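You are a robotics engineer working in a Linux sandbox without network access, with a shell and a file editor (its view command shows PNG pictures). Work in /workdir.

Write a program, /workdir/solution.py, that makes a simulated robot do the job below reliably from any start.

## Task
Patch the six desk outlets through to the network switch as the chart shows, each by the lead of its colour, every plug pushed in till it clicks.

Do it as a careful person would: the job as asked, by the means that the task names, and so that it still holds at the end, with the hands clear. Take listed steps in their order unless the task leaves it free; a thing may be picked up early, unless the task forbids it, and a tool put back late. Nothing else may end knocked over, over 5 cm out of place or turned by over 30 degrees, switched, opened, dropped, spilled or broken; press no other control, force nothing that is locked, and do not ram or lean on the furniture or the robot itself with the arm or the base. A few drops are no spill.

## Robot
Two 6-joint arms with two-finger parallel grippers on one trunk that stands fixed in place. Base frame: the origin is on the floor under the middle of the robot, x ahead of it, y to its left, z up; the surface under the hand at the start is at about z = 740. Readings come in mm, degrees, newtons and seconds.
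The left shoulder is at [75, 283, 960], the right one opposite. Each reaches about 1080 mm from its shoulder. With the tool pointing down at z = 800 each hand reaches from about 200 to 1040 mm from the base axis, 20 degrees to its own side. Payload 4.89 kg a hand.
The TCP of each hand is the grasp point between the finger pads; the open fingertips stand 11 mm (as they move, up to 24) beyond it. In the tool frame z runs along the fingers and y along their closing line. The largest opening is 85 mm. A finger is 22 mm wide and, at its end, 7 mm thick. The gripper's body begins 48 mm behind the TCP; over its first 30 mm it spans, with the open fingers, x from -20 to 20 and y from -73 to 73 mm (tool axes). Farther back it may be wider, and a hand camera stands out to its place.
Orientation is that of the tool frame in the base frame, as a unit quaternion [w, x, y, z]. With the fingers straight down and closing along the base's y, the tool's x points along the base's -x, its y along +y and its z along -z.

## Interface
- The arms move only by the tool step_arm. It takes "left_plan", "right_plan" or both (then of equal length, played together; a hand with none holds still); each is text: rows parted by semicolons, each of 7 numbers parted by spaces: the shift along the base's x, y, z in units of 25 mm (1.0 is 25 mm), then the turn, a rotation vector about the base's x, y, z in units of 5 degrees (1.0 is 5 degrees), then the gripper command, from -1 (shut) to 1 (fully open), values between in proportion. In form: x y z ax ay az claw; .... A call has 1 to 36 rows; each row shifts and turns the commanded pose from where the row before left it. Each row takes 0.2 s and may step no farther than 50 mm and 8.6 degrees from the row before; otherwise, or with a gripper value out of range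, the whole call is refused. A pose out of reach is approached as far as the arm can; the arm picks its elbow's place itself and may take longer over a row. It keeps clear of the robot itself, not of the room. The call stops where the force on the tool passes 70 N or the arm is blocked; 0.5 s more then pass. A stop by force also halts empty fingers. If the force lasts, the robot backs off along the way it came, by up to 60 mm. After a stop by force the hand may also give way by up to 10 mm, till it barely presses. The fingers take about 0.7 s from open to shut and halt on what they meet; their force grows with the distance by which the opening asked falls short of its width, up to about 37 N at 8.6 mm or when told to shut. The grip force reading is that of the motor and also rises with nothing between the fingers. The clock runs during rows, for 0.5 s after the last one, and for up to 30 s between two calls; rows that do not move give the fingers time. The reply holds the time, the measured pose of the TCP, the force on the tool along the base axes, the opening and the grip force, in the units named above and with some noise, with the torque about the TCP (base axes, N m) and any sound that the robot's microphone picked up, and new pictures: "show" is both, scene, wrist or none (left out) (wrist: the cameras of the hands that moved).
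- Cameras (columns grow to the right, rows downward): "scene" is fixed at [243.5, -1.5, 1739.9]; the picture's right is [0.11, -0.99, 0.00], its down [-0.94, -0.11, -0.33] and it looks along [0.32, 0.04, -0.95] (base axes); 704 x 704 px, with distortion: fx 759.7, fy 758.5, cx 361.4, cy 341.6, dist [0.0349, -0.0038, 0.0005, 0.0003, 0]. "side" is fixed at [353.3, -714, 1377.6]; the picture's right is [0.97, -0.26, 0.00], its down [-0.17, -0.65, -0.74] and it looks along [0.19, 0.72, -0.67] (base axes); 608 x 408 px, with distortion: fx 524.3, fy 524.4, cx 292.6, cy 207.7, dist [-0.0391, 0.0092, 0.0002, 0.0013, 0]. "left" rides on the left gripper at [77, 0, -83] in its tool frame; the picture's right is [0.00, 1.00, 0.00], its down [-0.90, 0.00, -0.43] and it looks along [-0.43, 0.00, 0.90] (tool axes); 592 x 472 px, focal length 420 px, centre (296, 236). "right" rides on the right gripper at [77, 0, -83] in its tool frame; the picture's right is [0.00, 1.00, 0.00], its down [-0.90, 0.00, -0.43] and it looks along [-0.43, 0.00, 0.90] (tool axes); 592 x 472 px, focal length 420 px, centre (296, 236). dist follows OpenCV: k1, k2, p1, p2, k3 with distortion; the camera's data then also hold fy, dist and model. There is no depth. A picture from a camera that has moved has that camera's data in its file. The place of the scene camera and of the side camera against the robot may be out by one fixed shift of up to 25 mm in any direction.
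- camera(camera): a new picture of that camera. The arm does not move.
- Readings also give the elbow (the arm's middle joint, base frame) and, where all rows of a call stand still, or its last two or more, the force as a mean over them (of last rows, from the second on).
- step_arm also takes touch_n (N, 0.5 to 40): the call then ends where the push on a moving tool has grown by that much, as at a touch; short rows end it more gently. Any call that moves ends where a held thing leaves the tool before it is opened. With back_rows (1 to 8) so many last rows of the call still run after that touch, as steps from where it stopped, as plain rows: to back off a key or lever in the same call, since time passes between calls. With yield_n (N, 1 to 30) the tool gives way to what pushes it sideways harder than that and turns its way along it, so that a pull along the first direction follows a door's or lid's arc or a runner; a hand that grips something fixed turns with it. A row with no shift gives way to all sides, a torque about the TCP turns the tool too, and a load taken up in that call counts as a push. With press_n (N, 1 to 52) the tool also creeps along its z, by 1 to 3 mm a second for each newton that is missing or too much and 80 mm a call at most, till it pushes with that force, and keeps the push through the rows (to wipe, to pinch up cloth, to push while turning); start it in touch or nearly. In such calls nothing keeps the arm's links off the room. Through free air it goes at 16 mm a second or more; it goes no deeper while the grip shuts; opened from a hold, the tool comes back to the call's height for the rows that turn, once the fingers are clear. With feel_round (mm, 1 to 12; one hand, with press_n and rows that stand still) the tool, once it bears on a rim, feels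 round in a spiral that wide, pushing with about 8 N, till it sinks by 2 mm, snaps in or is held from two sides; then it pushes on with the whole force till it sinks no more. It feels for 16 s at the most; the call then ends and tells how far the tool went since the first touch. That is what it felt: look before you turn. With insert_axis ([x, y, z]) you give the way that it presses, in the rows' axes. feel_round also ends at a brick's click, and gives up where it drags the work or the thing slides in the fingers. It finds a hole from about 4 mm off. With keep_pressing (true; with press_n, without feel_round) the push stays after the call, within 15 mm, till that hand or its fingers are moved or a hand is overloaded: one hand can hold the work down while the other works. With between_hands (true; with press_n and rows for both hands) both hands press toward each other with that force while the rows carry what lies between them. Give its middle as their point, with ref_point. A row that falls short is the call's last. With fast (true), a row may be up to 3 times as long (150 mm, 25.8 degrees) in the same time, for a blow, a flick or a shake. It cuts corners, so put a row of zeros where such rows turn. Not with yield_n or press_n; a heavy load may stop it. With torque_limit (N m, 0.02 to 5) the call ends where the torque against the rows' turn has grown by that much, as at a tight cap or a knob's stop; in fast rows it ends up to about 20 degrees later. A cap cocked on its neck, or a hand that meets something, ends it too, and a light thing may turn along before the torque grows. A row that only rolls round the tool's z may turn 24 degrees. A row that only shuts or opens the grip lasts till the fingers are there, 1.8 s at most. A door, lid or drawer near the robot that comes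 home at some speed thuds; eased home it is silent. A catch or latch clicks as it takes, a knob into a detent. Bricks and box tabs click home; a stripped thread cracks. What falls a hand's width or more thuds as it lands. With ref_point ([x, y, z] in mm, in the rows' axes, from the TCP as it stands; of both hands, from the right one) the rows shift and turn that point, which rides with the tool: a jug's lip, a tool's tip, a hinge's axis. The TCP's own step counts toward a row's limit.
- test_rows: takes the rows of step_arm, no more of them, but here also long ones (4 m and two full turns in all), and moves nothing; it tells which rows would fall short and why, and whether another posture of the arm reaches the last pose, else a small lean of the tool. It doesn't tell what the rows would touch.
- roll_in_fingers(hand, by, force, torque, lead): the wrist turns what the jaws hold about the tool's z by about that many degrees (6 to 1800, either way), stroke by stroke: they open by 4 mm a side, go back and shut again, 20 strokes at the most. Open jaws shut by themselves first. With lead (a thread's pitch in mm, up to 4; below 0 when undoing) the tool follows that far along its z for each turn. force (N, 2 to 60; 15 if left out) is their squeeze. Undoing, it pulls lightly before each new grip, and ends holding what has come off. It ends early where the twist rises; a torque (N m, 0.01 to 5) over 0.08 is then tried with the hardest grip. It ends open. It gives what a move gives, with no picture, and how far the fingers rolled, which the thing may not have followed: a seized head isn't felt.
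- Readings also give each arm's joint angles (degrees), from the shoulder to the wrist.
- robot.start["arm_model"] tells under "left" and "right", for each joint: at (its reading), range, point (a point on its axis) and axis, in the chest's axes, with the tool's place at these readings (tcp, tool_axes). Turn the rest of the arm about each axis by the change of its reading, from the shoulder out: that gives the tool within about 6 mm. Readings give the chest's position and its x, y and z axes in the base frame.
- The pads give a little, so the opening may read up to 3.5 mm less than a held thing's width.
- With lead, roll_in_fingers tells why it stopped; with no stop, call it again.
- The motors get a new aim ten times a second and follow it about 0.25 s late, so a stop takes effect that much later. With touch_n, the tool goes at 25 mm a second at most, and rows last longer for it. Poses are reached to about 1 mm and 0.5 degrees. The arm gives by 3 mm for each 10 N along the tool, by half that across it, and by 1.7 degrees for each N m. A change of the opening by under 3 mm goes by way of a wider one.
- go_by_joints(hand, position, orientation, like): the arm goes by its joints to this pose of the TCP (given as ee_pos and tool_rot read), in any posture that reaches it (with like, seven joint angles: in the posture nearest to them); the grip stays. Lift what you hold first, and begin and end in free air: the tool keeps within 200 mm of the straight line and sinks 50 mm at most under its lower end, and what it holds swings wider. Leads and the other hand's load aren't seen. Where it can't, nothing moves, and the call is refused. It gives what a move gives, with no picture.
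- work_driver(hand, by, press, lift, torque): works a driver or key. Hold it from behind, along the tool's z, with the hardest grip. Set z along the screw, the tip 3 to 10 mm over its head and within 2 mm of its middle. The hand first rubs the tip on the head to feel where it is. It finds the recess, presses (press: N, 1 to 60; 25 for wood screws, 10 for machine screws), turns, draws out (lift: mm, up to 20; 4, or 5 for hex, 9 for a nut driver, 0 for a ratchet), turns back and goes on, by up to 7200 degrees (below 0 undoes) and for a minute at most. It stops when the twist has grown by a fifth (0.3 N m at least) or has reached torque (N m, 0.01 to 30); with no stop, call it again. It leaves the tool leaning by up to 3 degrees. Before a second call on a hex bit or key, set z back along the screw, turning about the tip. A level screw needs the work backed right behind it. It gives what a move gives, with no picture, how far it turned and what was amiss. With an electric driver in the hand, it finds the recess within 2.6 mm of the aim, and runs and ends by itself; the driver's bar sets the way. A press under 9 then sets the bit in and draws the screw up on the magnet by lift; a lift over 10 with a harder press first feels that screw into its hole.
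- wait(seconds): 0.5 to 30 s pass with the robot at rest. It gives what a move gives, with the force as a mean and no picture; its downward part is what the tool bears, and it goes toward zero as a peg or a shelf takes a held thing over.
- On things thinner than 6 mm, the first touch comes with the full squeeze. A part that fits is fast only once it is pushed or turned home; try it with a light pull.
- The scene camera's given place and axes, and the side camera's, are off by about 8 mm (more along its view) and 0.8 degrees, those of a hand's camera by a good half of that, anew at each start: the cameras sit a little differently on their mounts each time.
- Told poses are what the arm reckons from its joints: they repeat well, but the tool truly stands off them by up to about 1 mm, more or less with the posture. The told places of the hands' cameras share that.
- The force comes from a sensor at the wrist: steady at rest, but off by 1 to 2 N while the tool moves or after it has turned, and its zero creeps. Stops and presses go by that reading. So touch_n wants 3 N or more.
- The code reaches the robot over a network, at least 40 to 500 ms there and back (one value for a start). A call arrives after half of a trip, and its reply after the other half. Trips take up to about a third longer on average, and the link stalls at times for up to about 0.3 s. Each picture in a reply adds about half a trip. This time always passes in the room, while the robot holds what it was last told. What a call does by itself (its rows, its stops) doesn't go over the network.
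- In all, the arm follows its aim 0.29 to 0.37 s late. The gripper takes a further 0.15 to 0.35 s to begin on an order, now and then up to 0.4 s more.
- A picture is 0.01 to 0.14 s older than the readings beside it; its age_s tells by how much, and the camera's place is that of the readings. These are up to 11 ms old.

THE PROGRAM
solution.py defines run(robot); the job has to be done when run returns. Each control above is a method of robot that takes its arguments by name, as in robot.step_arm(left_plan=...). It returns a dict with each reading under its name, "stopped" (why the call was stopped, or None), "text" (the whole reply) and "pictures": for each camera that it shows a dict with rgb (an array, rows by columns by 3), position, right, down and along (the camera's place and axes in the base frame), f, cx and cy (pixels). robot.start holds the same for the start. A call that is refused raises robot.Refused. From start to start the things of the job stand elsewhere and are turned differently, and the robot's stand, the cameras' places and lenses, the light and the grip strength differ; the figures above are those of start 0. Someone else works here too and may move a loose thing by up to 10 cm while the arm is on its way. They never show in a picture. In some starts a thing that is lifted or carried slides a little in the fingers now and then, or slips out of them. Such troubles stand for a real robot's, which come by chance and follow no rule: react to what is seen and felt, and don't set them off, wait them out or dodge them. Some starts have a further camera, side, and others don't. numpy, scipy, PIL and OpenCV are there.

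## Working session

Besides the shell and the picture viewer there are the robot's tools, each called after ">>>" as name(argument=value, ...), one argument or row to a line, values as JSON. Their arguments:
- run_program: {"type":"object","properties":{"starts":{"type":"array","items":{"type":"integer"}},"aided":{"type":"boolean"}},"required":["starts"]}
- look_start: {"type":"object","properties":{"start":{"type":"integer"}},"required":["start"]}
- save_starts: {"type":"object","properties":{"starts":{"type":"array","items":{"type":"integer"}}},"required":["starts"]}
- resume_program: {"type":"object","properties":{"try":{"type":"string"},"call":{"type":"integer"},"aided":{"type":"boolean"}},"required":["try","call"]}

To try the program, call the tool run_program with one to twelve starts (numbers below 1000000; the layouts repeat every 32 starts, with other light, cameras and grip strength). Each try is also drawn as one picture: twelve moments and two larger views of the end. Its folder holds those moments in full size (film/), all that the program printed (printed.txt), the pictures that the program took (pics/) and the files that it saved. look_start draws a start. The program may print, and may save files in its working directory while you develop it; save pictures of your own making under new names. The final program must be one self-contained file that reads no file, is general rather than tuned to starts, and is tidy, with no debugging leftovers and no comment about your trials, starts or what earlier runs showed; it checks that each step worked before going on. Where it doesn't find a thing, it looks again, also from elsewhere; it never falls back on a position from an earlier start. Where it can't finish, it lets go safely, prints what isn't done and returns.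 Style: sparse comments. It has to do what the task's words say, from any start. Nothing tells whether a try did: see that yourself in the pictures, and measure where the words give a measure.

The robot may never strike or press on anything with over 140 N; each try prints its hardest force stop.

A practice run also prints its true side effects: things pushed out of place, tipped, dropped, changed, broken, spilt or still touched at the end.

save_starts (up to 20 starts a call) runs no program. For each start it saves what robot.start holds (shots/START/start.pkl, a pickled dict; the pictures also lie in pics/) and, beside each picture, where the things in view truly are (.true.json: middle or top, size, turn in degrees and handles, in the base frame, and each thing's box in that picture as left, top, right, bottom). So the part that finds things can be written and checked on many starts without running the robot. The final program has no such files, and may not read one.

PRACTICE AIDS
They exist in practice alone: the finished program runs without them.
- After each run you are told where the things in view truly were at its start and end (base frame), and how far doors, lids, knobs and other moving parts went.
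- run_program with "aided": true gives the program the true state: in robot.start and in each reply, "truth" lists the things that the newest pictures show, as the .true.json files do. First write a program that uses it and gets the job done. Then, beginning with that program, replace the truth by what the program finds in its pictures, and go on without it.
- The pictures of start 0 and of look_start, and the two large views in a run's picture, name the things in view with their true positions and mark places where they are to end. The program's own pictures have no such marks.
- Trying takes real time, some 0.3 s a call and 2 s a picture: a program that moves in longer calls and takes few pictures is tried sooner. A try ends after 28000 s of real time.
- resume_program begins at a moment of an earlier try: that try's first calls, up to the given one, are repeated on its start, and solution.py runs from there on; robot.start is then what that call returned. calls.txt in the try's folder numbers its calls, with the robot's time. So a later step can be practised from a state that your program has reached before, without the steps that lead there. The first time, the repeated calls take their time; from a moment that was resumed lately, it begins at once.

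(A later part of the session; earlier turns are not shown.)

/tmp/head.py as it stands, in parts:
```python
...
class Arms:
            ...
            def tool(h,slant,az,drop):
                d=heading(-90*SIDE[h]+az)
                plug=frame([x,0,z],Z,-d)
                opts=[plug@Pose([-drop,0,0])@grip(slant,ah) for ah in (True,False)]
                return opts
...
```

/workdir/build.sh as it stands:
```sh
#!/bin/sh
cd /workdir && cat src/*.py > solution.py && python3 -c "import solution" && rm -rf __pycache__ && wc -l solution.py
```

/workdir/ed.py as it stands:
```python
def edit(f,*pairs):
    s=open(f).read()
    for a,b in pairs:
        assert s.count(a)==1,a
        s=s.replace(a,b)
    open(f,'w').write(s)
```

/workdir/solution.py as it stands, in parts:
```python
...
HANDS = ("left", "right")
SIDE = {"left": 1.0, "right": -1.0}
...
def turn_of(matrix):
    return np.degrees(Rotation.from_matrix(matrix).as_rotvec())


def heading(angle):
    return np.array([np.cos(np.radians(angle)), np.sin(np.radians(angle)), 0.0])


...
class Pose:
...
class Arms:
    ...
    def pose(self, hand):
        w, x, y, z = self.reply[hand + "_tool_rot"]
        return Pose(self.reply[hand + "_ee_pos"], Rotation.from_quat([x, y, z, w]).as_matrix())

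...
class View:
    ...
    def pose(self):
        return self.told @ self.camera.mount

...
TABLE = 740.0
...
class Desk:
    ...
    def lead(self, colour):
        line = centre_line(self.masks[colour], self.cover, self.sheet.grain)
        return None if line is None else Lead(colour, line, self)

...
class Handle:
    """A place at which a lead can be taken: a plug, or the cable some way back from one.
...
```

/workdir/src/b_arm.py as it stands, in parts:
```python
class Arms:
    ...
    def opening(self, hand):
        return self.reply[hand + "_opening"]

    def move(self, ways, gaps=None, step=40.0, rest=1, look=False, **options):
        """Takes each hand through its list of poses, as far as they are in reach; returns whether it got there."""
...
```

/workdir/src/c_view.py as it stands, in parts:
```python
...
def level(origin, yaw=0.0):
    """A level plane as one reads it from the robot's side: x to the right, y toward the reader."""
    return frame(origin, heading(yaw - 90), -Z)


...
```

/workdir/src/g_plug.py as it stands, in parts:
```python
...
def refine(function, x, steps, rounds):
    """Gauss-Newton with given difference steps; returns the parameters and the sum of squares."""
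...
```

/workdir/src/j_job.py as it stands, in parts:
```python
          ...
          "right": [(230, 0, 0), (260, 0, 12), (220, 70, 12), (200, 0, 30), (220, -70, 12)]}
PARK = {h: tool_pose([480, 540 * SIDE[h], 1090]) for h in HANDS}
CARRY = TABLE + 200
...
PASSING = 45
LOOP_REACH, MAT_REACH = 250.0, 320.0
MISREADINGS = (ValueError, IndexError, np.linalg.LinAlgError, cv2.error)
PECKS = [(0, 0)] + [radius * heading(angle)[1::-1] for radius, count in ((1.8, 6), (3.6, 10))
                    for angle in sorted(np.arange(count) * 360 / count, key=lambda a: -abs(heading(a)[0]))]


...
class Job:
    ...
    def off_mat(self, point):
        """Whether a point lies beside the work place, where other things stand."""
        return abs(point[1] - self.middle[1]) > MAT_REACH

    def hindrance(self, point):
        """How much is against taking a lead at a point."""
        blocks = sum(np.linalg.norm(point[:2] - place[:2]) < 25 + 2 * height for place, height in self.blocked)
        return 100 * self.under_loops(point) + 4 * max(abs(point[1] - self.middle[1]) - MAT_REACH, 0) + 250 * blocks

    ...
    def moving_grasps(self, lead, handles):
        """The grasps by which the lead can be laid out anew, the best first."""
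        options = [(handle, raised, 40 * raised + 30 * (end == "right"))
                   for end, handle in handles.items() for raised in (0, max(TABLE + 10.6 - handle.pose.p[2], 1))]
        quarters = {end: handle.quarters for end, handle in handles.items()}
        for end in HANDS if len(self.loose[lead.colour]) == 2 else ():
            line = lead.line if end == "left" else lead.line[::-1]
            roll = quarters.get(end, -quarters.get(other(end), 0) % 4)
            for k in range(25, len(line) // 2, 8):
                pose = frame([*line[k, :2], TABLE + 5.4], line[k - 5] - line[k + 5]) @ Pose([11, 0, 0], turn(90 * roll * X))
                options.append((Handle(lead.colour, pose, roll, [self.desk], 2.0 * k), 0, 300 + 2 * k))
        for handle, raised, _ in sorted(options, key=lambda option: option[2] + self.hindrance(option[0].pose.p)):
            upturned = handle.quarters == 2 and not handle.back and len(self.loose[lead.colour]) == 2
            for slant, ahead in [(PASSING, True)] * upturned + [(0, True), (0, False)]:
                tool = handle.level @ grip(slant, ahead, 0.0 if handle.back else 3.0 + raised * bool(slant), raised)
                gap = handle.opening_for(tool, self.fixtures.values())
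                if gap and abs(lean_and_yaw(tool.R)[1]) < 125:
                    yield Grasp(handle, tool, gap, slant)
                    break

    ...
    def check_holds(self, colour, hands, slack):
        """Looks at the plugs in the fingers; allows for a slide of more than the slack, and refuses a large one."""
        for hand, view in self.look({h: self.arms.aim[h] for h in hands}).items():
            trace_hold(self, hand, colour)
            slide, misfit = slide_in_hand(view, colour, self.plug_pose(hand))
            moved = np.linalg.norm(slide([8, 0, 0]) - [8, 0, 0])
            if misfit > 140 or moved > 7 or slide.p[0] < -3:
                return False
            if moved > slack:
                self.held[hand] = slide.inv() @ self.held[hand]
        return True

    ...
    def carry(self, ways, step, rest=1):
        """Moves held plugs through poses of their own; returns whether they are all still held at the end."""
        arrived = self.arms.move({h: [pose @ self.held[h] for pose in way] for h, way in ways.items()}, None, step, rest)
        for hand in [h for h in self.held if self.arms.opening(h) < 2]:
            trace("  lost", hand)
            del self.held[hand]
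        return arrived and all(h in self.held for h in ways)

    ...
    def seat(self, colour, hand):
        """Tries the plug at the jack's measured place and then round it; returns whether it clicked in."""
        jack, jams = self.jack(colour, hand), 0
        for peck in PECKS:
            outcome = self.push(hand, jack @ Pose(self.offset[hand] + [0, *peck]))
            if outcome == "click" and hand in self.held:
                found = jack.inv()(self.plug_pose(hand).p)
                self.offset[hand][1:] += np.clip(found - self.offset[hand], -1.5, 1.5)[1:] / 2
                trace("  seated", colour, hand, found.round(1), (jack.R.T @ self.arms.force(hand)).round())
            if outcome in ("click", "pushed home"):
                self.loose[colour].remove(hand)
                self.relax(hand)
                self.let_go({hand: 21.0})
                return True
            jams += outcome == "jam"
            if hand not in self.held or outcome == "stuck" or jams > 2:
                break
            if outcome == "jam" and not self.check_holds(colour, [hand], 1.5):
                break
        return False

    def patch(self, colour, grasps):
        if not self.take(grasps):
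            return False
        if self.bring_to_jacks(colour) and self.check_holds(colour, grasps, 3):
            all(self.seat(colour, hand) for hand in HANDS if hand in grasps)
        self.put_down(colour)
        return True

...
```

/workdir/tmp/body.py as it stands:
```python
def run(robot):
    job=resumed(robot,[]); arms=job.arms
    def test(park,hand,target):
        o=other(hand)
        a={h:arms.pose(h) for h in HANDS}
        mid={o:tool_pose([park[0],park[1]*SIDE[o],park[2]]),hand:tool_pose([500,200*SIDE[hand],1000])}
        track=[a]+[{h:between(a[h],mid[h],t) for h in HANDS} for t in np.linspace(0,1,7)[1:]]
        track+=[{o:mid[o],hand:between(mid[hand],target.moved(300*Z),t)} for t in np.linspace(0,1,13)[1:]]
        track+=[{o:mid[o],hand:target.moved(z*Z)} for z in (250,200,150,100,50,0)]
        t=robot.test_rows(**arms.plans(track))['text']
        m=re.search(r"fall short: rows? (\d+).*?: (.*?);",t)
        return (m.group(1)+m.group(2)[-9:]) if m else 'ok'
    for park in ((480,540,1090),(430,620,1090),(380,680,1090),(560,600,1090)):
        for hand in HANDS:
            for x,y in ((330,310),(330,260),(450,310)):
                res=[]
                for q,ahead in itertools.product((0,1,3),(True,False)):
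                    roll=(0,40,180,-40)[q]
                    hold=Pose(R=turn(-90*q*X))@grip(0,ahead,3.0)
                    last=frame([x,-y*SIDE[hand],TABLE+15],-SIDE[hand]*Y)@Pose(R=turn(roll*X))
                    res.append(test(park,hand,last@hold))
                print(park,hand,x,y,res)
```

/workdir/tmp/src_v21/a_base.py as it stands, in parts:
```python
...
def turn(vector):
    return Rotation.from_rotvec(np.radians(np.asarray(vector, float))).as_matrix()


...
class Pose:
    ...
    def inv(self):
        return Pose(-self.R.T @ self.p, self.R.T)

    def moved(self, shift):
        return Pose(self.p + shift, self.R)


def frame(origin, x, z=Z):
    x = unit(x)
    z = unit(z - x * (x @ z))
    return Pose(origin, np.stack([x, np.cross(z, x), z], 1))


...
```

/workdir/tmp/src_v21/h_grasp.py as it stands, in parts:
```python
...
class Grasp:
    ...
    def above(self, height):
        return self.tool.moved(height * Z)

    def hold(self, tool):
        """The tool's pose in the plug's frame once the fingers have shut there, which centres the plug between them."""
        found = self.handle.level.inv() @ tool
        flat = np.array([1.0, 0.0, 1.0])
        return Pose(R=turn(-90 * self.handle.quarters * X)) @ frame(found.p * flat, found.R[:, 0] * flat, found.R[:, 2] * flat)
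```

```bash
cd /workdir && python3 - <<'EOF'
from ed import edit
edit('src/j_job.py',
('''        options = [(handle, raised, 40 * raised + 30 * (end == "right"))
                   for end, handle in handles.items() for raised in (0, max(TABLE + 10.6 - handle.pose.p[2], 1))]
        quarters = {end: handle.quarters for end, handle in handles.items()}
        for end in HANDS if len(self.loose[lead.colour]) == 2 else ():
''','''        free, options = len(self.loose[lead.colour]) == 2, []
        for end, handle in handles.items():
            slants = (PASSING, 0) if free and handle.quarters == 2 else (0,)
            for slant, raised in itertools.product(slants, (0, max(TABLE + 10.6 - handle.pose.p[2], 1))):
                options.append((40 * raised + 30 * (end == "right") - 300 * bool(slant), handle, slant, raised))
        quarters = {end: handle.quarters for end, handle in handles.items()}
        for end in HANDS if free else ():
'''),
('''                options.append((Handle(lead.colour, pose, roll, [self.desk], 2.0 * k), 0, 300 + 2 * k))
        for handle, raised, _ in sorted(options, key=lambda option: option[2] + self.hindrance(option[0].pose.p)):
            upturned = handle.quarters == 2 and not handle.back and len(self.loose[lead.colour]) == 2
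            for slant, ahead in [(PASSING, True)] * upturned + [(0, True), (0, False)]:
''','''                options.append((300 + 2 * k, Handle(lead.colour, pose, roll, [self.desk], 2.0 * k), 0, 0))
        for _, handle, slant, raised in sorted(options, key=lambda option: option[0] + self.hindrance(option[1].pose.p)):
            for ahead in (True,) if slant else (True, False):
'''),
('''            if moved > slack:
''','''            if moved > slack or abs(turn_of(slide.R)[1]) > 8:
'''),
('''Pose(self.offset[hand] + [0, *peck]))''','''Pose(self.offset[hand] + SIDE[hand] * peck))'''),
('''PECKS = [(0, 0)] + [radius * heading(angle)[1::-1] for radius, count in ((1.8, 6), (3.6, 10))
                    for angle in sorted(np.arange(count) * 360 / count, key=lambda a: -abs(heading(a)[0]))]
''','''PECKS = [radius * heading(angle)[::-1] for radius, count in ((0, 1), (1.8, 6), (3.6, 10))
         for angle in sorted(np.arange(count) * 360 / count, key=lambda a: -abs(heading(a)[0]))]
'''))
EOF
./build.sh; python3 -c "
import solution as s, numpy as np
print(np.round(s.PECKS,1))"; rm -rf __pycache__
```

```text
1355 solution.py
[[ 0.   0.   0. ]
 [ 0.   0.   1.8]
 [ 0.   0.  -1.8]
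 [ 0.  -1.6 -0.9]
 [ 0.   1.6  0.9]
 [ 0.  -1.6  0.9]
 [ 0.   1.6 -0.9]
 [ 0.   0.   3.6]
 [ 0.   0.  -3.6]
 [ 0.  -2.1 -2.9]
 [ 0.   2.1  2.9]
 [ 0.   2.1 -2.9]
 [ 0.  -2.1  2.9]
 [ 0.  -3.4 -1.1]
 [ 0.   3.4  1.1]
 [ 0.   3.4 -1.1]
 [ 0.  -3.4  1.1]]
```

```bash
cd /workdir && cat > final.py <<'EOF'
import glob,re,ast
s=''.join(open(f).read() for f in sorted(glob.glob('src/*.py')) if 'z_exp' not in f)
s=''.join(l for l in s.splitlines(True) if not re.match(r'\s*(if )?trace\w*\(',l))
assert 'trace' not in s
open('solution.py','w').write(s)
tree=ast.parse(s)
for fn in ast.walk(tree):
    if isinstance(fn,ast.FunctionDef):
        st={n.id for n in ast.walk(fn) if isinstance(n,ast.Name) and isinstance(n.ctx,ast.Store)}|{a.arg for a in fn.args.args}
        ld={n.id for n in ast.walk(fn) if isinstance(n,ast.Name) and isinstance(n.ctx,ast.Load)}
        if st-ld-{'_','self'}: print('unused in',fn.name,st-ld-{'_','self'})
names=[n.name for n in ast.walk(tree) if isinstance(n,(ast.FunctionDef,ast.ClassDef))]+re.findall(r'^([A-Z_]+)\b',s,re.M)+re.findall(r'self\.(\w+)',s)+re.findall(r'import (\w+)',s)
for n in set(names):
    if len(re.findall(r'\b'+n+r'\b',s))<2 and not n.startswith('__'): print('once',n)
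for i,l in enumerate(s.splitlines(),1):
    if len(l)>120: print(i,len(l),l)
print(len(s.splitlines()),'lines')
EOF
python3 final.py; python3 -m pyflakes solution.py 2>&1 | head
```

```text
once numpy
699 127     x, cost = min((refine(misfit, np.array([along, 0, 0, 0, 0.0]), steps, 10) for along in (-5, 0, 5)), key=lambda fit: fit[1])
783 127         return Pose(R=turn(-90 * self.handle.quarters * X)) @ frame(found.p * flat, found.R[:, 0] * flat, found.R[:, 2] * flat)
956 124                 pose = frame([*line[k, :2], TABLE + 5.4], line[k - 5] - line[k + 5]) @ Pose([11, 0, 0], turn(90 * roll * X))
958 121         for _, handle, slant, raised in sorted(options, key=lambda option: option[0] + self.hindrance(option[1].pose.p)):
969 125         ways = {h: [g.above(CARRY - g.tool.p[2]), g.above(110 if self.off_mat(g.tool.p) else 22)] for h, g in grasps.items()}
1007 121         arrived = self.arms.move({h: [pose @ self.held[h] for pose in way] for h, way in ways.items()}, None, step, rest)
1072 145         if arms.move({taker: [tool @ Pose([0, 0, -130]), tool @ Pose([0, 0, -40])]}, {taker: 30.0}, rest=2) and arms.move({taker: tool}, step=8):
1103 135             self.carry({h: [p.moved(max(TABLE + 140 - p.p[2], 0) * Z), targets[h].moved(140 * Z)] for h, p in places.items()}, step=25)
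1126 126         """Feeds the plug into a jack in small steps; tells whether it clicked, met the rim, slid in the fingers or jammed."""
1248 131                 print("Not done: the %s lead is not plugged into %s." % (colour, "the switch" if hand == "left" else "its outlet"))
1265 lines
python3.13: No module named pyflakes
```

```bash
cd /workdir && python3 - <<'EOF'
from ed import edit
edit('src/g_plug.py',
('''    x, cost = min((refine(misfit, np.array([along, 0, 0, 0, 0.0]), steps, 10) for along in (-5, 0, 5)), key=lambda fit: fit[1])
''','''    fits = [refine(misfit, np.array([along, 0, 0, 0, 0.0]), steps, 10) for along in (-5, 0, 5)]
    x, cost = min(fits, key=lambda fit: fit[1])
'''))
edit('src/h_grasp.py',
('''        found = self.handle.level.inv() @ tool
        flat = np.array([1.0, 0.0, 1.0])
        return Pose(R=turn(-90 * self.handle.quarters * X)) @ frame(found.p * flat, found.R[:, 0] * flat, found.R[:, 2] * flat)
''','''        found, flat = self.handle.level.inv() @ tool, X + Z
        centred = frame(found.p * flat, found.R[:, 0] * flat, found.R[:, 2] * flat)
        return Pose(R=turn(-90 * self.handle.quarters * X)) @ centred
'''))
edit('src/j_job.py',
('''MISREADINGS = (ValueError, IndexError,''','''MISREADINGS = (ValueError, LookupError,'''),
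('''                pose = frame([*line[k, :2], TABLE + 5.4], line[k - 5] - line[k + 5]) @ Pose([11, 0, 0], turn(90 * roll * X))
''','''                cable = frame([*line[k, :2], TABLE + 5.4], line[k - 5] - line[k + 5])
                pose = cable @ Pose([11, 0, 0], turn(90 * roll * X))
'''),
('''        for _, handle, slant, raised in sorted(options, key=lambda option: option[0] + self.hindrance(option[1].pose.p)):
''','''        options.sort(key=lambda option: option[0] + self.hindrance(option[1].pose.p))
        for _, handle, slant, raised in options:
'''),
('''        ways = {h: [g.above(CARRY - g.tool.p[2]), g.above(110 if self.off_mat(g.tool.p) else 22)] for h, g in grasps.items()}
''','''        ways = {h: [g.above(CARRY - g.tool.p[2]), g.above(110 if self.off_mat(g.tool.p) else 22)]
                for h, g in grasps.items()}
'''),
('''        arrived = self.arms.move({h: [pose @ self.held[h] for pose in way] for h, way in ways.items()}, None, step, rest)
        for hand in [h for h in self.held if self.arms.opening(h) < 2]:
''','''        tools = {h: [pose @ self.held[h] for pose in way] for h, way in ways.items()}
        arrived = self.arms.move(tools, step=step, rest=rest)
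        for hand in [h for h in self.held if self.arms.opening(h) < 2]:
            print("The lead slipped out of the %s hand." % hand)
'''),
('''        if arms.move({taker: [tool @ Pose([0, 0, -130]), tool @ Pose([0, 0, -40])]}, {taker: 30.0}, rest=2) and arms.move({taker: tool}, step=8):
''','''        approach = [tool @ Pose([0, 0, -back]) for back in (130, 40)]
        if arms.move({taker: approach}, {taker: 30.0}, rest=2) and arms.move({taker: tool}, step=8):
'''),
('''            self.carry({h: [p.moved(max(TABLE + 140 - p.p[2], 0) * Z), targets[h].moved(140 * Z)] for h, p in places.items()}, step=25)
''','''            self.carry({h: [place.moved(max(TABLE + 140 - place.p[2], 0) * Z), targets[h].moved(140 * Z)]
                        for h, place in places.items()}, step=25)
'''),
('''"""Feeds the plug into a jack in small steps; tells whether it clicked, met the rim, slid in the fingers or jammed."""''',
 '''"""Feeds the plug into a jack in small steps; tells whether it clicked, met the rim, slid or jammed."""'''),
('''            all(self.seat(colour, hand) for hand in HANDS if hand in grasps)
''','''            for hand in HANDS:
                if hand in self.held and not self.seat(colour, hand):
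                    print("The %s plug did not go into %s, and is to be taken anew." % (colour, GOALS[hand]))
                    break
'''),
('''                print("Not done: the %s lead is not plugged into %s." % (colour, "the switch" if hand == "left" else "its outlet"))
''','''                print("Not done: the %s lead is not plugged into %s." % (colour, GOALS[hand]))
'''),
('''PARK = {h''','''GOALS = {"left": "the switch", "right": "its outlet"}
PARK = {h'''))
EOF
python3 final.py; ./build.sh
```

```text
once numpy
1277 lines
1367 solution.py
```

>>> run_program(
  starts=[64,65,66,67,68,72,73,74,75,76],
)

```text
start 64: the program ran to its end; ended at 537 s after 323 calls; force stops 0; side effects: none; picture: runs/030_start64/film.png
truly, at the start (base frame, mm): patch lead middle [685.0, -78.0, 743.0]; patch plug middle [693.0, 187.0, 745.0], turned 178.0 degrees; patch plug middle [677.0, -343.0, 745.0], turned -2.0 degrees; patch lead middle [447.0, -78.0, 743.0]; patch plug middle [458.0, 187.0, 745.0], turned 178.0 degrees; patch plug middle [439.0, -342.0, 745.0], turned -2.0 degrees; patch lead middle [671.0, 7.0, 743.0]; patch plug middle [681.0, 272.0, 745.0], turned 178.0 degrees; patch plug middle [662.0, -258.0, 745.0], turned -2.0 degrees; patch lead middle [565.0, 20.0, 744.0]; patch plug middle [596.0, 278.0, 745.0], turned 179.0 degrees; patch plug middle [450.0, -207.0, 750.0], turned -47.0 degrees; patch lead middle [608.0, -57.0, 743.0]; patch plug middle [621.0, 208.0, 745.0], turned 176.0 degrees; patch plug middle [588.0, -321.0, 745.0], turned -4.0 degrees; patch lead middle [527.0, -34.0, 743.0]
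truly, at the end (base frame, mm): patch lead middle [636.0, 42.0, 784.0]; patch plug middle [733.0, -97.0, 787.0], turned -90.0 degrees; patch plug middle [697.0, 164.0, 787.0], turned 88.0 degrees; patch lead middle [656.0, 49.0, 794.0]; patch plug middle [697.0, 216.0, 787.0], turned 91.0 degrees; patch plug middle [734.0, -132.0, 787.0], turned -89.0 degrees; patch lead middle [631.0, -33.0, 785.0]; patch plug middle [697.0, 85.0, 787.0], turned 95.0 degrees; patch plug middle [734.0, -167.0, 787.0], turned -90.0 degrees; patch lead middle [653.0, -28.0, 798.0]; patch plug middle [697.0, 139.0, 787.0], turned 85.0 degrees; patch plug middle [734.0, -202.0, 787.0], turned -90.0 degrees; patch lead middle [634.0, -95.0, 787.0]; patch plug middle [734.0, -237.0, 787.0], turned -90.0 degrees; patch plug middle [697.0, 34.0, 787.0], turned 90.0 degrees; patch lead middle [664.0, -75.0, 809.0]
All six leads are patched, and every plug has clicked in.
END t=537 {'snap': 12, 'pop': 0} {}

start 65: the program ran to its end; ended at 729 s after 421 calls; force stops 0; side effects: none; picture: runs/030_start65/film.png
truly, at the start (base frame, mm): patch lead middle [735.0, -148.0, 743.0]; patch plug middle [739.0, 117.0, 745.0], turned 179.0 degrees; patch plug middle [731.0, -413.0, 745.0], turned -1.0 degrees; patch lead middle [594.0, -148.0, 746.0]; patch plug middle [616.0, 115.0, 746.0], turned -176.0 degrees; patch plug middle [553.0, -409.0, 745.0], turned -6.0 degrees; patch lead middle [656.0, -136.0, 744.0]; patch plug middle [647.0, 128.0, 745.0], turned -179.0 degrees; patch plug middle [673.0, -401.0, 745.0], turned 2.0 degrees; patch lead middle [625.0, -97.0, 744.0]; patch plug middle [603.0, 166.0, 745.0], turned -176.0 degrees; patch plug middle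 [615.0, -361.0, 745.0], turned -10.0 degrees; patch lead middle [678.0, -59.0, 745.0]; patch plug middle [705.0, 204.0, 745.0], turned 173.0 degrees; patch plug middle [657.0, -323.0, 747.0], turned 0.0 degrees; patch lead middle [613.0, -149.0, 743.0]
truly, at the end (base frame, mm): patch lead middle [681.0, -3.0, 785.0]; patch plug middle [783.0, -147.0, 787.0], turned -90.0 degrees; patch plug middle [747.0, 115.0, 787.0], turned 88.0 degrees; patch lead middle [709.0, -6.0, 799.0]; patch plug middle [783.0, -182.0, 787.0], turned -90.0 degrees; patch plug middle [747.0, 166.0, 787.0], turned 91.0 degrees; patch lead middle [678.0, -89.0, 788.0]; patch plug middle [783.0, -217.0, 787.0], turned -90.0 degrees; patch plug middle [747.0, 36.0, 787.0], turned 93.0 degrees; patch lead middle [706.0, -80.0, 802.0]; patch plug middle [784.0, -252.0, 787.0], turned -89.0 degrees; patch plug middle [747.0, 89.0, 787.0], turned 88.0 degrees; patch lead middle [685.0, -145.0, 790.0]; patch plug middle [784.0, -287.0, 787.0], turned -90.0 degrees; patch plug middle [747.0, -16.0, 786.0], turned 90.0 degrees; patch lead middle [707.0, -125.0, 809.0]
The lead slipped out of the right hand.
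All six leads are patched, and every plug has clicked in.
END t=729 {'snap': 12, 'pop': 0} {}

start 66: the program ran to its end; ended at 945 s after 602 calls; force stops 0; side effects: none; picture: runs/030_start66/film.png
truly, at the start (base frame, mm): patch lead middle [645.0, 30.0, 744.0]; patch plug middle [605.0, 291.0, 745.0], turned -162.0 degrees; patch plug middle [687.0, -231.0, 746.0], turned 16.0 degrees; patch lead middle [446.0, -99.0, 744.0]; patch plug middle [425.0, 166.0, 745.0], turned -175.0 degrees; patch plug middle [468.0, -362.0, 746.0], turned 6.0 degrees; patch lead middle [662.0, -92.0, 743.0]; patch plug middle [658.0, 173.0, 745.0], turned -179.0 degrees; patch plug middle [667.0, -357.0, 745.0], turned 1.0 degrees; patch lead middle [565.0, -6.0, 743.0]; patch plug middle [572.0, 259.0, 745.0], turned 179.0 degrees; patch plug middle [559.0, -271.0, 745.0], turned -1.0 degrees; patch lead middle [603.0, -84.0, 745.0]; patch plug middle [688.0, 165.0, 746.0], turned 153.0 degrees; patch plug middle [563.0, -343.0, 745.0], turned -5.0 degrees; patch lead middle [487.0, -64.0, 743.0]
truly, at the end (base frame, mm): patch lead middle [635.0, 42.0, 783.0]; patch plug middle [733.0, -97.0, 787.0], turned -90.0 degrees; patch plug middle [697.0, 164.0, 787.0], turned 89.0 degrees; patch lead middle [654.0, 48.0, 792.0]; patch plug middle [697.0, 216.0, 787.0], turned 90.0 degrees; patch plug middle [734.0, -132.0, 787.0], turned -89.0 degrees; patch lead middle [631.0, -33.0, 784.0]; patch plug middle [697.0, 85.0, 787.0], turned 93.0 degrees; patch plug middle [734.0, -167.0, 787.0], turned -89.0 degrees; patch lead middle [652.0, -30.0, 798.0]; patch plug middle [734.0, -202.0, 787.0], turned -89.0 degrees; patch plug middle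 [697.0, 139.0, 787.0], turned 87.0 degrees; patch lead middle [635.0, -95.0, 785.0]; patch plug middle [734.0, -237.0, 787.0], turned -90.0 degrees; patch plug middle [697.0, 34.0, 787.0], turned 90.0 degrees; patch lead middle [664.0, -75.0, 808.0]
The yellow plug did not go into the switch, and is to be taken anew.
The lead slipped out of the right hand.
The orange plug did not go into the switch, and is to be taken anew.
All six leads are patched, and every plug has clicked in.
END t=945 {'snap': 12, 'pop': 0} {}

start 67: the program ran to its end; ended at 639 s after 311 calls; force stops 0; side effects: none; picture: runs/030_start67/film.png
truly, at the start (base frame, mm): patch lead middle [564.0, -148.0, 743.0]; patch plug middle [570.0, 117.0, 745.0], turned 179.0 degrees; patch plug middle [557.0, -413.0, 745.0], turned -1.0 degrees; patch lead middle [440.0, -85.0, 743.0]; patch plug middle [459.0, 180.0, 745.0], turned 176.0 degrees; patch plug middle [422.0, -349.0, 745.0], turned -4.0 degrees; patch lead middle [650.0, -112.0, 743.0]; patch plug middle [650.0, 153.0, 745.0], turned -180.0 degrees; patch plug middle [653.0, -377.0, 745.0], turned 0.0 degrees; patch lead middle [596.0, -11.0, 743.0]; patch plug middle [599.0, 254.0, 745.0], turned 179.0 degrees; patch plug middle [594.0, -276.0, 745.0], turned -1.0 degrees; patch lead middle [643.0, -105.0, 744.0]; patch plug middle [685.0, 156.0, 745.0], turned 170.0 degrees; patch plug middle [615.0, -368.0, 745.0], turned -6.0 degrees; patch lead middle [523.0, -145.0, 743.0]
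truly, at the end (base frame, mm): patch lead middle [634.0, -8.0, 785.0]; patch plug middle [697.0, 114.0, 787.0], turned 89.0 degrees; patch plug middle [734.0, -147.0, 787.0], turned -91.0 degrees; patch lead middle [655.0, -2.0, 796.0]; patch plug middle [697.0, 166.0, 787.0], turned 90.0 degrees; patch plug middle [734.0, -182.0, 787.0], turned -91.0 degrees; patch lead middle [635.0, -88.0, 789.0]; patch plug middle [734.0, -217.0, 787.0], turned -90.0 degrees; patch plug middle [697.0, 35.0, 787.0], turned 94.0 degrees; patch lead middle [648.0, -79.0, 800.0]; patch plug middle [697.0, 89.0, 787.0], turned 87.0 degrees; patch plug middle [733.0, -253.0, 787.0], turned -90.0 degrees; patch lead middle [633.0, -145.0, 788.0]; patch plug middle [733.0, -288.0, 787.0], turned -91.0 degrees; patch plug middle [697.0, -16.0, 787.0], turned 90.0 degrees; patch lead middle [660.0, -125.0, 810.0]
All six leads are patched, and every plug has clicked in.
END t=639 {'snap': 12, 'pop': 0} {}

start 68: the program ran to its end; ended at 593 s after 335 calls; force stops 0; side effects: none; picture: runs/030_start68/film.png
truly, at the start (base frame, mm): patch lead middle [588.0, -28.0, 743.0]; patch plug middle [600.0, 237.0, 745.0], turned 177.0 degrees; patch plug middle [576.0, -292.0, 745.0], turned -3.0 degrees; patch lead middle [418.0, -85.0, 743.0]; patch plug middle [435.0, 179.0, 745.0], turned 177.0 degrees; patch plug middle [403.0, -350.0, 745.0], turned -3.0 degrees; patch lead middle [692.0, -46.0, 743.0]; patch plug middle [711.0, 218.0, 745.0], turned 176.0 degrees; patch plug middle [676.0, -311.0, 745.0], turned -4.0 degrees; patch lead middle [535.0, -129.0, 744.0]; patch plug middle [529.0, 136.0, 751.0], turned -179.0 degrees; patch plug middle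 [540.0, -394.0, 745.0], turned 0.0 degrees; patch lead middle [639.0, -102.0, 743.0]; patch plug middle [691.0, 158.0, 745.0], turned 168.0 degrees; patch plug middle [585.0, -362.0, 745.0], turned -12.0 degrees; patch lead middle [505.0, -73.0, 743.0]
truly, at the end (base frame, mm): patch lead middle [639.0, -10.0, 785.0]; patch plug middle [697.0, 115.0, 787.0], turned 86.0 degrees; patch plug middle [734.0, -147.0, 787.0], turned -90.0 degrees; patch lead middle [656.0, -2.0, 794.0]; patch plug middle [697.0, 166.0, 787.0], turned 90.0 degrees; patch plug middle [734.0, -182.0, 787.0], turned -90.0 degrees; patch lead middle [636.0, -89.0, 789.0]; patch plug middle [733.0, -218.0, 787.0], turned -90.0 degrees; patch plug middle [697.0, 35.0, 787.0], turned 93.0 degrees; patch lead middle [650.0, -81.0, 801.0]; patch plug middle [733.0, -252.0, 787.0], turned -90.0 degrees; patch plug middle [697.0, 89.0, 787.0], turned 87.0 degrees; patch lead middle [635.0, -151.0, 790.0]; patch plug middle [697.0, -16.0, 787.0], turned 90.0 degrees; patch plug middle [733.0, -288.0, 787.0], turned -90.0 degrees; patch lead middle [664.0, -133.0, 811.0]
All six leads are patched, and every plug has clicked in.
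END t=593 {'snap': 12, 'pop': 0} {}

start 72: the program ran to its end; ended at 738 s after 392 calls; force stops 0; side effects: none; picture: runs/030_start72/film.png
truly, at the start (base frame, mm): patch lead middle [576.0, 19.0, 743.0]; patch plug middle [574.0, 282.0, 745.0], turned -169.0 degrees; patch plug middle [570.0, -246.0, 745.0], turned 0.0 degrees; patch lead middle [453.0, -7.0, 746.0]; patch plug middle [449.0, 258.0, 745.0], turned -177.0 degrees; patch plug middle [473.0, -270.0, 746.0], turned 10.0 degrees; patch lead middle [635.0, -92.0, 743.0]; patch plug middle [655.0, 172.0, 745.0], turned 174.0 degrees; patch plug middle [624.0, -357.0, 745.0], turned -2.0 degrees; patch lead middle [576.0, -81.0, 745.0]; patch plug middle [545.0, 182.0, 745.0], turned -170.0 degrees; patch plug middle [591.0, -345.0, 745.0], turned 2.0 degrees; patch lead middle [620.0, 4.0, 743.0]; patch plug middle [639.0, 269.0, 745.0], turned 177.0 degrees; patch plug middle [601.0, -260.0, 745.0], turned -4.0 degrees; patch lead middle [464.0, -54.0, 744.0]
truly, at the end (base frame, mm): patch lead middle [637.0, 42.0, 785.0]; patch plug middle [733.0, -98.0, 787.0], turned -90.0 degrees; patch plug middle [697.0, 164.0, 787.0], turned 88.0 degrees; patch lead middle [649.0, 49.0, 794.0]; patch plug middle [697.0, 216.0, 788.0], turned 91.0 degrees; patch plug middle [733.0, -132.0, 787.0], turned -90.0 degrees; patch lead middle [630.0, -40.0, 788.0]; patch plug middle [733.0, -167.0, 787.0], turned -89.0 degrees; patch plug middle [697.0, 85.0, 787.0], turned 94.0 degrees; patch lead middle [658.0, -30.0, 806.0]; patch plug middle [734.0, -203.0, 787.0], turned -89.0 degrees; patch plug middle [697.0, 139.0, 787.0], turned 86.0 degrees; patch lead middle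 [631.0, -102.0, 789.0]; patch plug middle [697.0, 34.0, 787.0], turned 90.0 degrees; patch plug middle [733.0, -237.0, 787.0], turned -90.0 degrees; patch lead middle [660.0, -83.0, 807.0]
All six leads are patched, and every plug has clicked in.
END t=738 {'snap': 12, 'pop': 0} {}

start 73: the program ran to its end; ended at 624 s after 320 calls; force stops 0; side effects: none; picture: runs/030_start73/film.png
truly, at the start (base frame, mm): patch lead middle [581.0, -38.0, 743.0]; patch plug middle [581.0, 227.0, 745.0], turned -180.0 degrees; patch plug middle [581.0, -303.0, 745.0], turned 0.0 degrees; patch lead middle [453.0, -12.0, 745.0]; patch plug middle [405.0, 248.0, 745.0], turned -172.0 degrees; patch plug middle [545.0, -256.0, 752.0], turned 33.0 degrees; patch lead middle [651.0, -18.0, 743.0]; patch plug middle [659.0, 247.0, 745.0], turned 178.0 degrees; patch plug middle [644.0, -283.0, 745.0], turned -2.0 degrees; patch lead middle [548.0, -42.0, 743.0]; patch plug middle [548.0, 223.0, 745.0], turned 180.0 degrees; patch plug middle [548.0, -307.0, 745.0], turned 0.0 degrees; patch lead middle [617.0, 30.0, 743.0]; patch plug middle [619.0, 295.0, 745.0], turned 180.0 degrees; patch plug middle [615.0, -235.0, 745.0], turned 0.0 degrees; patch lead middle [485.0, -97.0, 743.0]
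truly, at the end (base frame, mm): patch lead middle [632.0, 39.0, 788.0]; patch plug middle [697.0, 164.0, 787.0], turned 89.0 degrees; patch plug middle [733.0, -97.0, 787.0], turned -90.0 degrees; patch lead middle [662.0, 48.0, 794.0]; patch plug middle [697.0, 216.0, 787.0], turned 90.0 degrees; patch plug middle [734.0, -132.0, 787.0], turned -89.0 degrees; patch lead middle [634.0, -39.0, 789.0]; patch plug middle [733.0, -167.0, 787.0], turned -89.0 degrees; patch plug middle [697.0, 85.0, 787.0], turned 93.0 degrees; patch lead middle [649.0, -32.0, 802.0]; patch plug middle [733.0, -202.0, 787.0], turned -92.0 degrees; patch plug middle [697.0, 139.0, 787.0], turned 87.0 degrees; patch lead middle [633.0, -102.0, 792.0]; patch plug middle [697.0, 34.0, 787.0], turned 90.0 degrees; patch plug middle [734.0, -238.0, 787.0], turned -90.0 degrees; patch lead middle [661.0, -77.0, 813.0]
All six leads are patched, and every plug has clicked in.
END t=624 {'snap': 12, 'pop': 0} {}

start 74: the program ran to its end; ended at 712 s after 339 calls; force stops 0; side effects: none; picture: runs/030_start74/film.png
truly, at the start (base frame, mm): patch lead middle [572.0, 7.0, 745.0]; patch plug middle [668.0, 251.0, 746.0], turned 152.0 degrees; patch plug middle [526.0, -252.0, 745.0], turned -2.0 degrees; patch lead middle [446.0, 48.0, 743.0]; patch plug middle [414.0, 312.0, 745.0], turned -173.0 degrees; patch plug middle [478.0, -215.0, 745.0], turned 7.0 degrees; patch lead middle [657.0, -46.0, 743.0]; patch plug middle [667.0, 219.0, 745.0], turned 177.0 degrees; patch plug middle [650.0, -311.0, 745.0], turned -2.0 degrees; patch lead middle [565.0, 42.0, 743.0]; patch plug middle [557.0, 306.0, 745.0], turned -176.0 degrees; patch plug middle [553.0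, -222.0, 745.0], turned -3.0 degrees; patch lead middle [605.0, 49.0, 743.0]; patch plug middle [620.0, 314.0, 745.0], turned 174.0 degrees; patch plug middle [593.0, -215.0, 745.0], turned -1.0 degrees; patch lead middle [616.0, -13.0, 743.0]
truly, at the end (base frame, mm): patch lead middle [636.0, 91.0, 785.0]; patch plug middle [734.0, -47.0, 787.0], turned -90.0 degrees; patch plug middle [697.0, 214.0, 787.0], turned 89.0 degrees; patch lead middle [654.0, 99.0, 794.0]; patch plug middle [697.0, 266.0, 787.0], turned 90.0 degrees; patch plug middle [734.0, -82.0, 787.0], turned -90.0 degrees; patch lead middle [631.0, 9.0, 787.0]; patch plug middle [733.0, -118.0, 787.0], turned -90.0 degrees; patch plug middle [697.0, 136.0, 787.0], turned 92.0 degrees; patch lead middle [653.0, 20.0, 804.0]; patch plug middle [697.0, 188.0, 787.0], turned 89.0 degrees; patch plug middle [734.0, -152.0, 787.0], turned -90.0 degrees; patch lead middle [632.0, -46.0, 789.0]; patch plug middle [733.0, -188.0, 787.0], turned -89.0 degrees; patch plug middle [697.0, 84.0, 787.0], turned 90.0 degrees; patch lead middle [660.0, -26.0, 810.0]
All six leads are patched, and every plug has clicked in.
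END t=711 {'snap': 12, 'pop': 0} {}

start 75: the program ran to its end; ended at 673 s after 363 calls; force stops 0; side effects: none; picture: runs/030_start75/film.png
truly, at the start (base frame, mm): patch lead middle [653.0, -49.0, 743.0]; patch plug middle [631.0, 215.0, 745.0], turned -175.0 degrees; patch plug middle [675.0, -314.0, 745.0], turned 5.0 degrees; patch lead middle [462.0, -35.0, 743.0]; patch plug middle [516.0, 224.0, 745.0], turned 168.0 degrees; patch plug middle [409.0, -295.0, 745.0], turned -12.0 degrees; patch lead middle [696.0, 63.0, 743.0]; patch plug middle [693.0, 328.0, 745.0], turned -179.0 degrees; patch plug middle [701.0, -202.0, 745.0], turned 1.0 degrees; patch lead middle [610.0, -10.0, 743.0]; patch plug middle [596.0, 255.0, 745.0], turned -177.0 degrees; patch plug middle [624.0, -275.0, 745.0], turned 3.0 degrees; patch lead middle [666.0, 9.0, 743.0]; patch plug middle [645.0, 273.0, 745.0], turned -176.0 degrees; patch plug middle [686.0, -255.0, 745.0], turned 4.0 degrees; patch lead middle [576.0, 1.0, 743.0]
truly, at the end (base frame, mm): patch lead middle [685.0, 90.0, 786.0]; patch plug middle [783.0, -47.0, 787.0], turned -90.0 degrees; patch plug middle [747.0, 215.0, 787.0], turned 89.0 degrees; patch lead middle [703.0, 98.0, 795.0]; patch plug middle [747.0, 266.0, 787.0], turned 90.0 degrees; patch plug middle [783.0, -82.0, 787.0], turned -89.0 degrees; patch lead middle [682.0, 10.0, 787.0]; patch plug middle [783.0, -117.0, 787.0], turned -90.0 degrees; patch plug middle [747.0, 136.0, 787.0], turned 93.0 degrees; patch lead middle [703.0, 18.0, 805.0]; patch plug middle [783.0, -152.0, 787.0], turned -90.0 degrees; patch plug middle [747.0, 189.0, 787.0], turned 88.0 degrees; patch lead middle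 [684.0, -44.0, 790.0]; patch plug middle [784.0, -187.0, 787.0], turned -90.0 degrees; patch plug middle [747.0, 84.0, 787.0], turned 91.0 degrees; patch lead middle [713.0, -25.0, 811.0]
All six leads are patched, and every plug has clicked in.
END t=672 {'snap': 12, 'pop': 0} {}

start 76: the program ran to its end; ended at 961 s after 483 calls; force stops 0; side effects: none; picture: runs/030_start76/film.png
truly, at the start (base frame, mm): patch lead middle [537.0, -42.0, 743.0]; patch plug middle [581.0, 219.0, 745.0], turned 173.0 degrees; patch plug middle [488.0, -302.0, 745.0], turned -11.0 degrees; patch lead middle [508.0, 93.0, 744.0]; patch plug middle [539.0, 355.0, 745.0], turned 172.0 degrees; patch plug middle [444.0, -161.0, 746.0], turned -23.0 degrees; patch lead middle [682.0, -1.0, 743.0]; patch plug middle [685.0, 264.0, 745.0], turned 180.0 degrees; patch plug middle [681.0, -266.0, 745.0], turned -1.0 degrees; patch lead middle [557.0, -29.0, 744.0]; patch plug middle [531.0, 235.0, 745.0], turned -172.0 degrees; patch plug middle [565.0, -294.0, 745.0], turned 0.0 degrees; patch lead middle [607.0, 49.0, 743.0]; patch plug middle [589.0, 313.0, 745.0], turned -176.0 degrees; patch plug middle [624.0, -215.0, 745.0], turned 4.0 degrees; patch lead middle [484.0, 10.0, 745.0]
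truly, at the end (base frame, mm): patch lead middle [622.0, 82.0, 776.0]; patch plug middle [733.0, -47.0, 787.0], turned -90.0 degrees; patch plug middle [697.0, 214.0, 787.0], turned 88.0 degrees; patch lead middle [634.0, 100.0, 776.0]; patch plug middle [697.0, 266.0, 787.0], turned 90.0 degrees; patch plug middle [767.0, -94.0, 776.0], turned 42.0 degrees; patch lead middle [630.0, 13.0, 787.0]; patch plug middle [733.0, -118.0, 787.0], turned -89.0 degrees; patch plug middle [697.0, 135.0, 786.0], turned 93.0 degrees; patch lead middle [647.0, 18.0, 800.0]; patch plug middle [733.0, -152.0, 787.0], turned -89.0 degrees; patch plug middle [697.0, 189.0, 787.0], turned 87.0 degrees; patch lead middle [634.0, -52.0, 790.0]; patch plug middle [697.0, 84.0, 787.0], turned 90.0 degrees; patch plug middle [734.0, -187.0, 787.0], turned -89.0 degrees; patch lead middle [664.0, -32.0, 809.0]
The lead slipped out of the right hand.
The yellow plug did not go into its outlet, and is to be taken anew.
Not done: the yellow lead is not plugged into its outlet.
END t=961 {'snap': 11, 'pop': 0} {'yellow': {'right'}}
```

```bash
cd /workdir; grep -vE "^gauge|^  (jack)" runs/030_start76/trace.txt | cut -c1-190 | sed -n 18,140p; ls runs/030_start76
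```

```text
  push right -7.1:2 -6.1:5 -5.5:10 -4.3:12 -3.5:15 -0.2:14 click
  seated red right [-0.  -0.2  1.9] [-19.  -1.  -4.]
--- call 72
t=158 yellow ['left', 'right']   
  fit yellow [539.5 360.8 745.3  81.9  -1.2  -2.1] [16, 106, 67, 107]
  fit yellow [ 438.7 -170.4  745.3 -107.9    0.6   -0.3] [15, 89, 67, 98]
  at [0.4 0.1 0.7] [-0.1  0.   0.3]
  shut [(13.6, 25.6), (13.6, 25.7)]
  in hand [-1.  -0.1  0.6 -1.7  0.4] 66
  in hand [-0.8  0.   0.3 -3.3 -0.4] 29
  push left -7.4:4 -6.3:8 -5.2:11 -4.0:16 -0.4:14 click
  seated yellow left [-0.3  0.1  0.8] [-16.   2.   3.]
  push right -7.6:4 -7.5:8 -7.5:12 rim
  push right -6.4:3 -6.0:6 -5.6:10 -4.9:13 -3.6:16 -0.0:16 1.7:17 slid
  push right
  lost right stuck 0.0
--- call 121
t=246 yellow ['right']   y396
--- call 129
t=265 yellow ['right']   y366
--- call 137
t=283 yellow ['right']   y340
--- call 145
t=302 yellow ['right']   y396
--- call 153
t=320 yellow ['right']   y364
--- call 161
t=339 yellow ['right']   y338
--- call 169
t=357 yellow ['right']   y394
--- call 177
t=375 yellow ['right']   y366
--- call 185
t=393 green ['left', 'right']   y342
  fit green [ 681.1 -273.3  745.2  -89.8    2.4    1.7] [18, 103, 68, 97]
  relay right [ 681. -273.  745.] back 0.0 q 0 z 764.8 27.7 0
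  at [-0.1 -0.2  0.3]
  shut [(13.6, 26.1)]
  ! call 203 stopped in row 2 (right hand): the force on the tool changed by as much as was asked; the commanded pose now lies on the row's line, as far along as the tool got []
--- call 206
t=442 green ['left', 'right']   y396
  fit green [373.  279.6 745.6  89.9   0.6   2.3] [13, 92, 61, 88]
  fit green [ 353.8 -264.   745.9  -92.1   -0.     0.4] [16, 93, 66, 100]
  at [-0.3 -0.3  0.5] [ 0.1 -0.  -0.1]
  shut [(13.6, 25.6), (13.6, 25.5)]
  in hand [-0.7  0.4  0.3 -3.4 -0.2] 50
  in hand [-0.8  0.2 -0.1 -3.4 -0.8] 61
  push left -7.0:3 -6.1:7 -4.9:12 -3.6:16 -1.0:13 click
  seated green left [-0.4  0.   0.6] [-18.   3.   5.]
  push right -7.2:2 -5.9:4 -5.3:8 -4.1:12 -3.1:16 -1.2:16 0.6:16 2.3:17 slid
  push right -5.2:4 -4.6:8 -4.3:13 -3.6:16 0.2:12 pushed home 4.8
--- call 256
t=527 blue ['left', 'right'] buried  y364
  fit blue [530.8 238.3 745.5  86.5  -0.6  -2.4] [13, 98, 68, 101]
  fit blue [ 565.  -300.7  745.2  -90.4    1.9    1.9] [17, 106, 71, 102]
  relay right [ 565. -301.  745.] back 0.0 q 0 z 764.8 27.7 0
  at [ 0.4 -0.1 -0.1]
  shut [(13.6, 25.4)]
--- call 277
t=577 blue ['left', 'right']   y570
  fit blue [373.2 284.6 745.2  90.1   0.1   2.7] [16, 97, 68, 94]
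  fit blue [ 350.2 -258.9  745.6  -93.    -0.1   -0.2] [16, 99, 72, 106]
  patch grasp right 23.7 False
  ! call 289 stopped in row 7 (right hand): the force on the tool changed by as much as was asked; the commanded pose now lies on the row's line, as far along as the tool got []
  at [-0.3  0.6  0.7] [ 0.  -0.5  2.3]
  shut [(13.6, 25.4), (13.6, 25.6)]
  in hand [ 1.9  0.1  0.1 -6.5 -0.5] 40
  in hand [-0.3  0.1 -0.3 -3.6 -0.7] 13
  push left -7.8:6 -7.1:10 -5.8:15 -2.4:13 click
  seated blue left [-1.9  0.1  0.4] [-14.   2.   3.]
  push right -6.7:2 -6.0:4 -5.3:8 -4.2:11 -3.5:14 -2.6:19 0.3:18 click
  seated blue right [ 0.3 -0.8  2.6] [-22.  -3.   1.]
--- call 317
t=647 orange ['left', 'right']   y572
  fit orange [587.7 319.7 745.5  93.5  -0.4  -2.3] [14, 99, 70, 102]
  fit orange [ 624.7 -222.5  745.   -85.3    2.5    1.7] [17, 107, 71, 99]
  at [-0.1  0.1  0.2] [ 0.2  0.  -0.1]
  shut [(13.6, 25.9), (13.6, 25.9)]
  in hand [-1.2  0.1  0.8 -1.2  0. ] 56
  in hand [-1.1  0.2 -0.1 -3.3 -0.2] 21
  push left -6.9:4 -6.0:8 -4.6:12 -3.5:16 -0.1:13 click
  seated orange left [0.2 0.  0.8] [-17.   4.   5.]
  push right -7.4:3 -7.4:6 -7.2:13 rim
  push right -6.9:2 -5.8:5 -5.3:9 -4.1:12 -3.3:15 0.2:13 click
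  seated orange right [ 0.4 -0.6  0.5] [-21.  -1.  -3.]
--- call 362
t=724 purple ['left', 'right']   y372
  fit purple [434.3 275.1 745.3  98.7   0.8   2.2] [10, 89, 57, 87]
  fit purple [ 376.2 -247.6  745.5 -116.3    0.    -0.5] [15, 84, 63, 92]
  at [ 0.7  0.2 -0.1] [-0.   0.2  0.6]
  shut [(13.6, 25.6), (13.6, 26.5)]
  in hand [-1.1  0.2 -0.1 -2.2  0.1] 50
  in hand [-0.5  0.4 -0.4 -3.9 -0.4] 15
  push left -7.0:4 -6.1:7 -4.4:12 -3.4:16 -0.2:12 click
  seated purple left [0.2 0.1 0.8] [-17.   2.   4.]
  push right -7.7:3 -7.7:7 -7.6:12 rim
  push right -6.9:3 -6.3:5 -5.7:10 -4.1:13 -3.2:17 0.3:14 click
  seated purple right [ 0.4 -1.2 -0.3] [-19.  -1.  -0.]
--- call 406
t=799 yellow ['right']   y558
  fit yellow [771.8 -99.6 776.2 -48.3   4.7   1.2] [29, 103, 75, 97]
--- call 414
t=817 yellow ['right']   y568
  ! test 419 right hand would fall short: row 14 (row 14: joint 3 at its end (1 is at the shoulder); short by 4.0 mm and 1.0 degrees; no clear posture reaches the 
  fit yellow [771.8 -99.3 775.  -47.3   7.5   3. ] [27, 106, 73, 99]
--- call 423
t=836 yellow ['right']   y564
  fit yellow [771.6 -99.3 775.2 -48.    7.7   1.2] [33, 112, 84, 108]
--- call 431
t=854 yellow ['right']   y556
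  fit yellow [771.6 -99.3 775.5 -47.9   7.9   0.8] [35, 116, 86, 109]
--- call 439
t=873 yellow ['right']   y566
  ! test 444 right hand would fall short: row 14 (row 14: joint 3 at its end (1 is at the shoulder); short by 4.0 mm and 1.0 degrees; no clear posture reaches the 
  fit yellow [771.8 -99.1 775.  -47.5   8.    3.1] [28, 114, 79, 106]
--- call 448
t=892 yellow ['right']   y560
  fit yellow [771.7 -99.6 776.4 -48.1   4.9   0.6] [30, 104, 75, 97]
--- call 456
t=910 yellow ['right']   y558
  fit yellow [771.6 -99.3 775.6 -47.7   8.1   1.3] [39, 116, 89, 113]
--- call 464
t=928 yellow ['right']   y566
calls.txt
desk015.jpg
desk037.jpg
desk076.jpg
desk125.jpg
desk133.jpg
desk141.jpg
desk149.jpg
desk157.jpg
desk165.jpg
desk173.jpg
desk181.jpg
desk189.jpg
desk210.jpg
desk260.jpg
desk281.jpg
desk321.jpg
desk366.jpg
desk410.jpg
desk418.jpg
desk427.jpg
desk435.jpg
desk443.jpg
desk452.jpg
desk460.jpg
desk468.jpg
desk477.jpg
film
film.png
log.pkl
pics
printed.txt
solution.py
trace.txt
```

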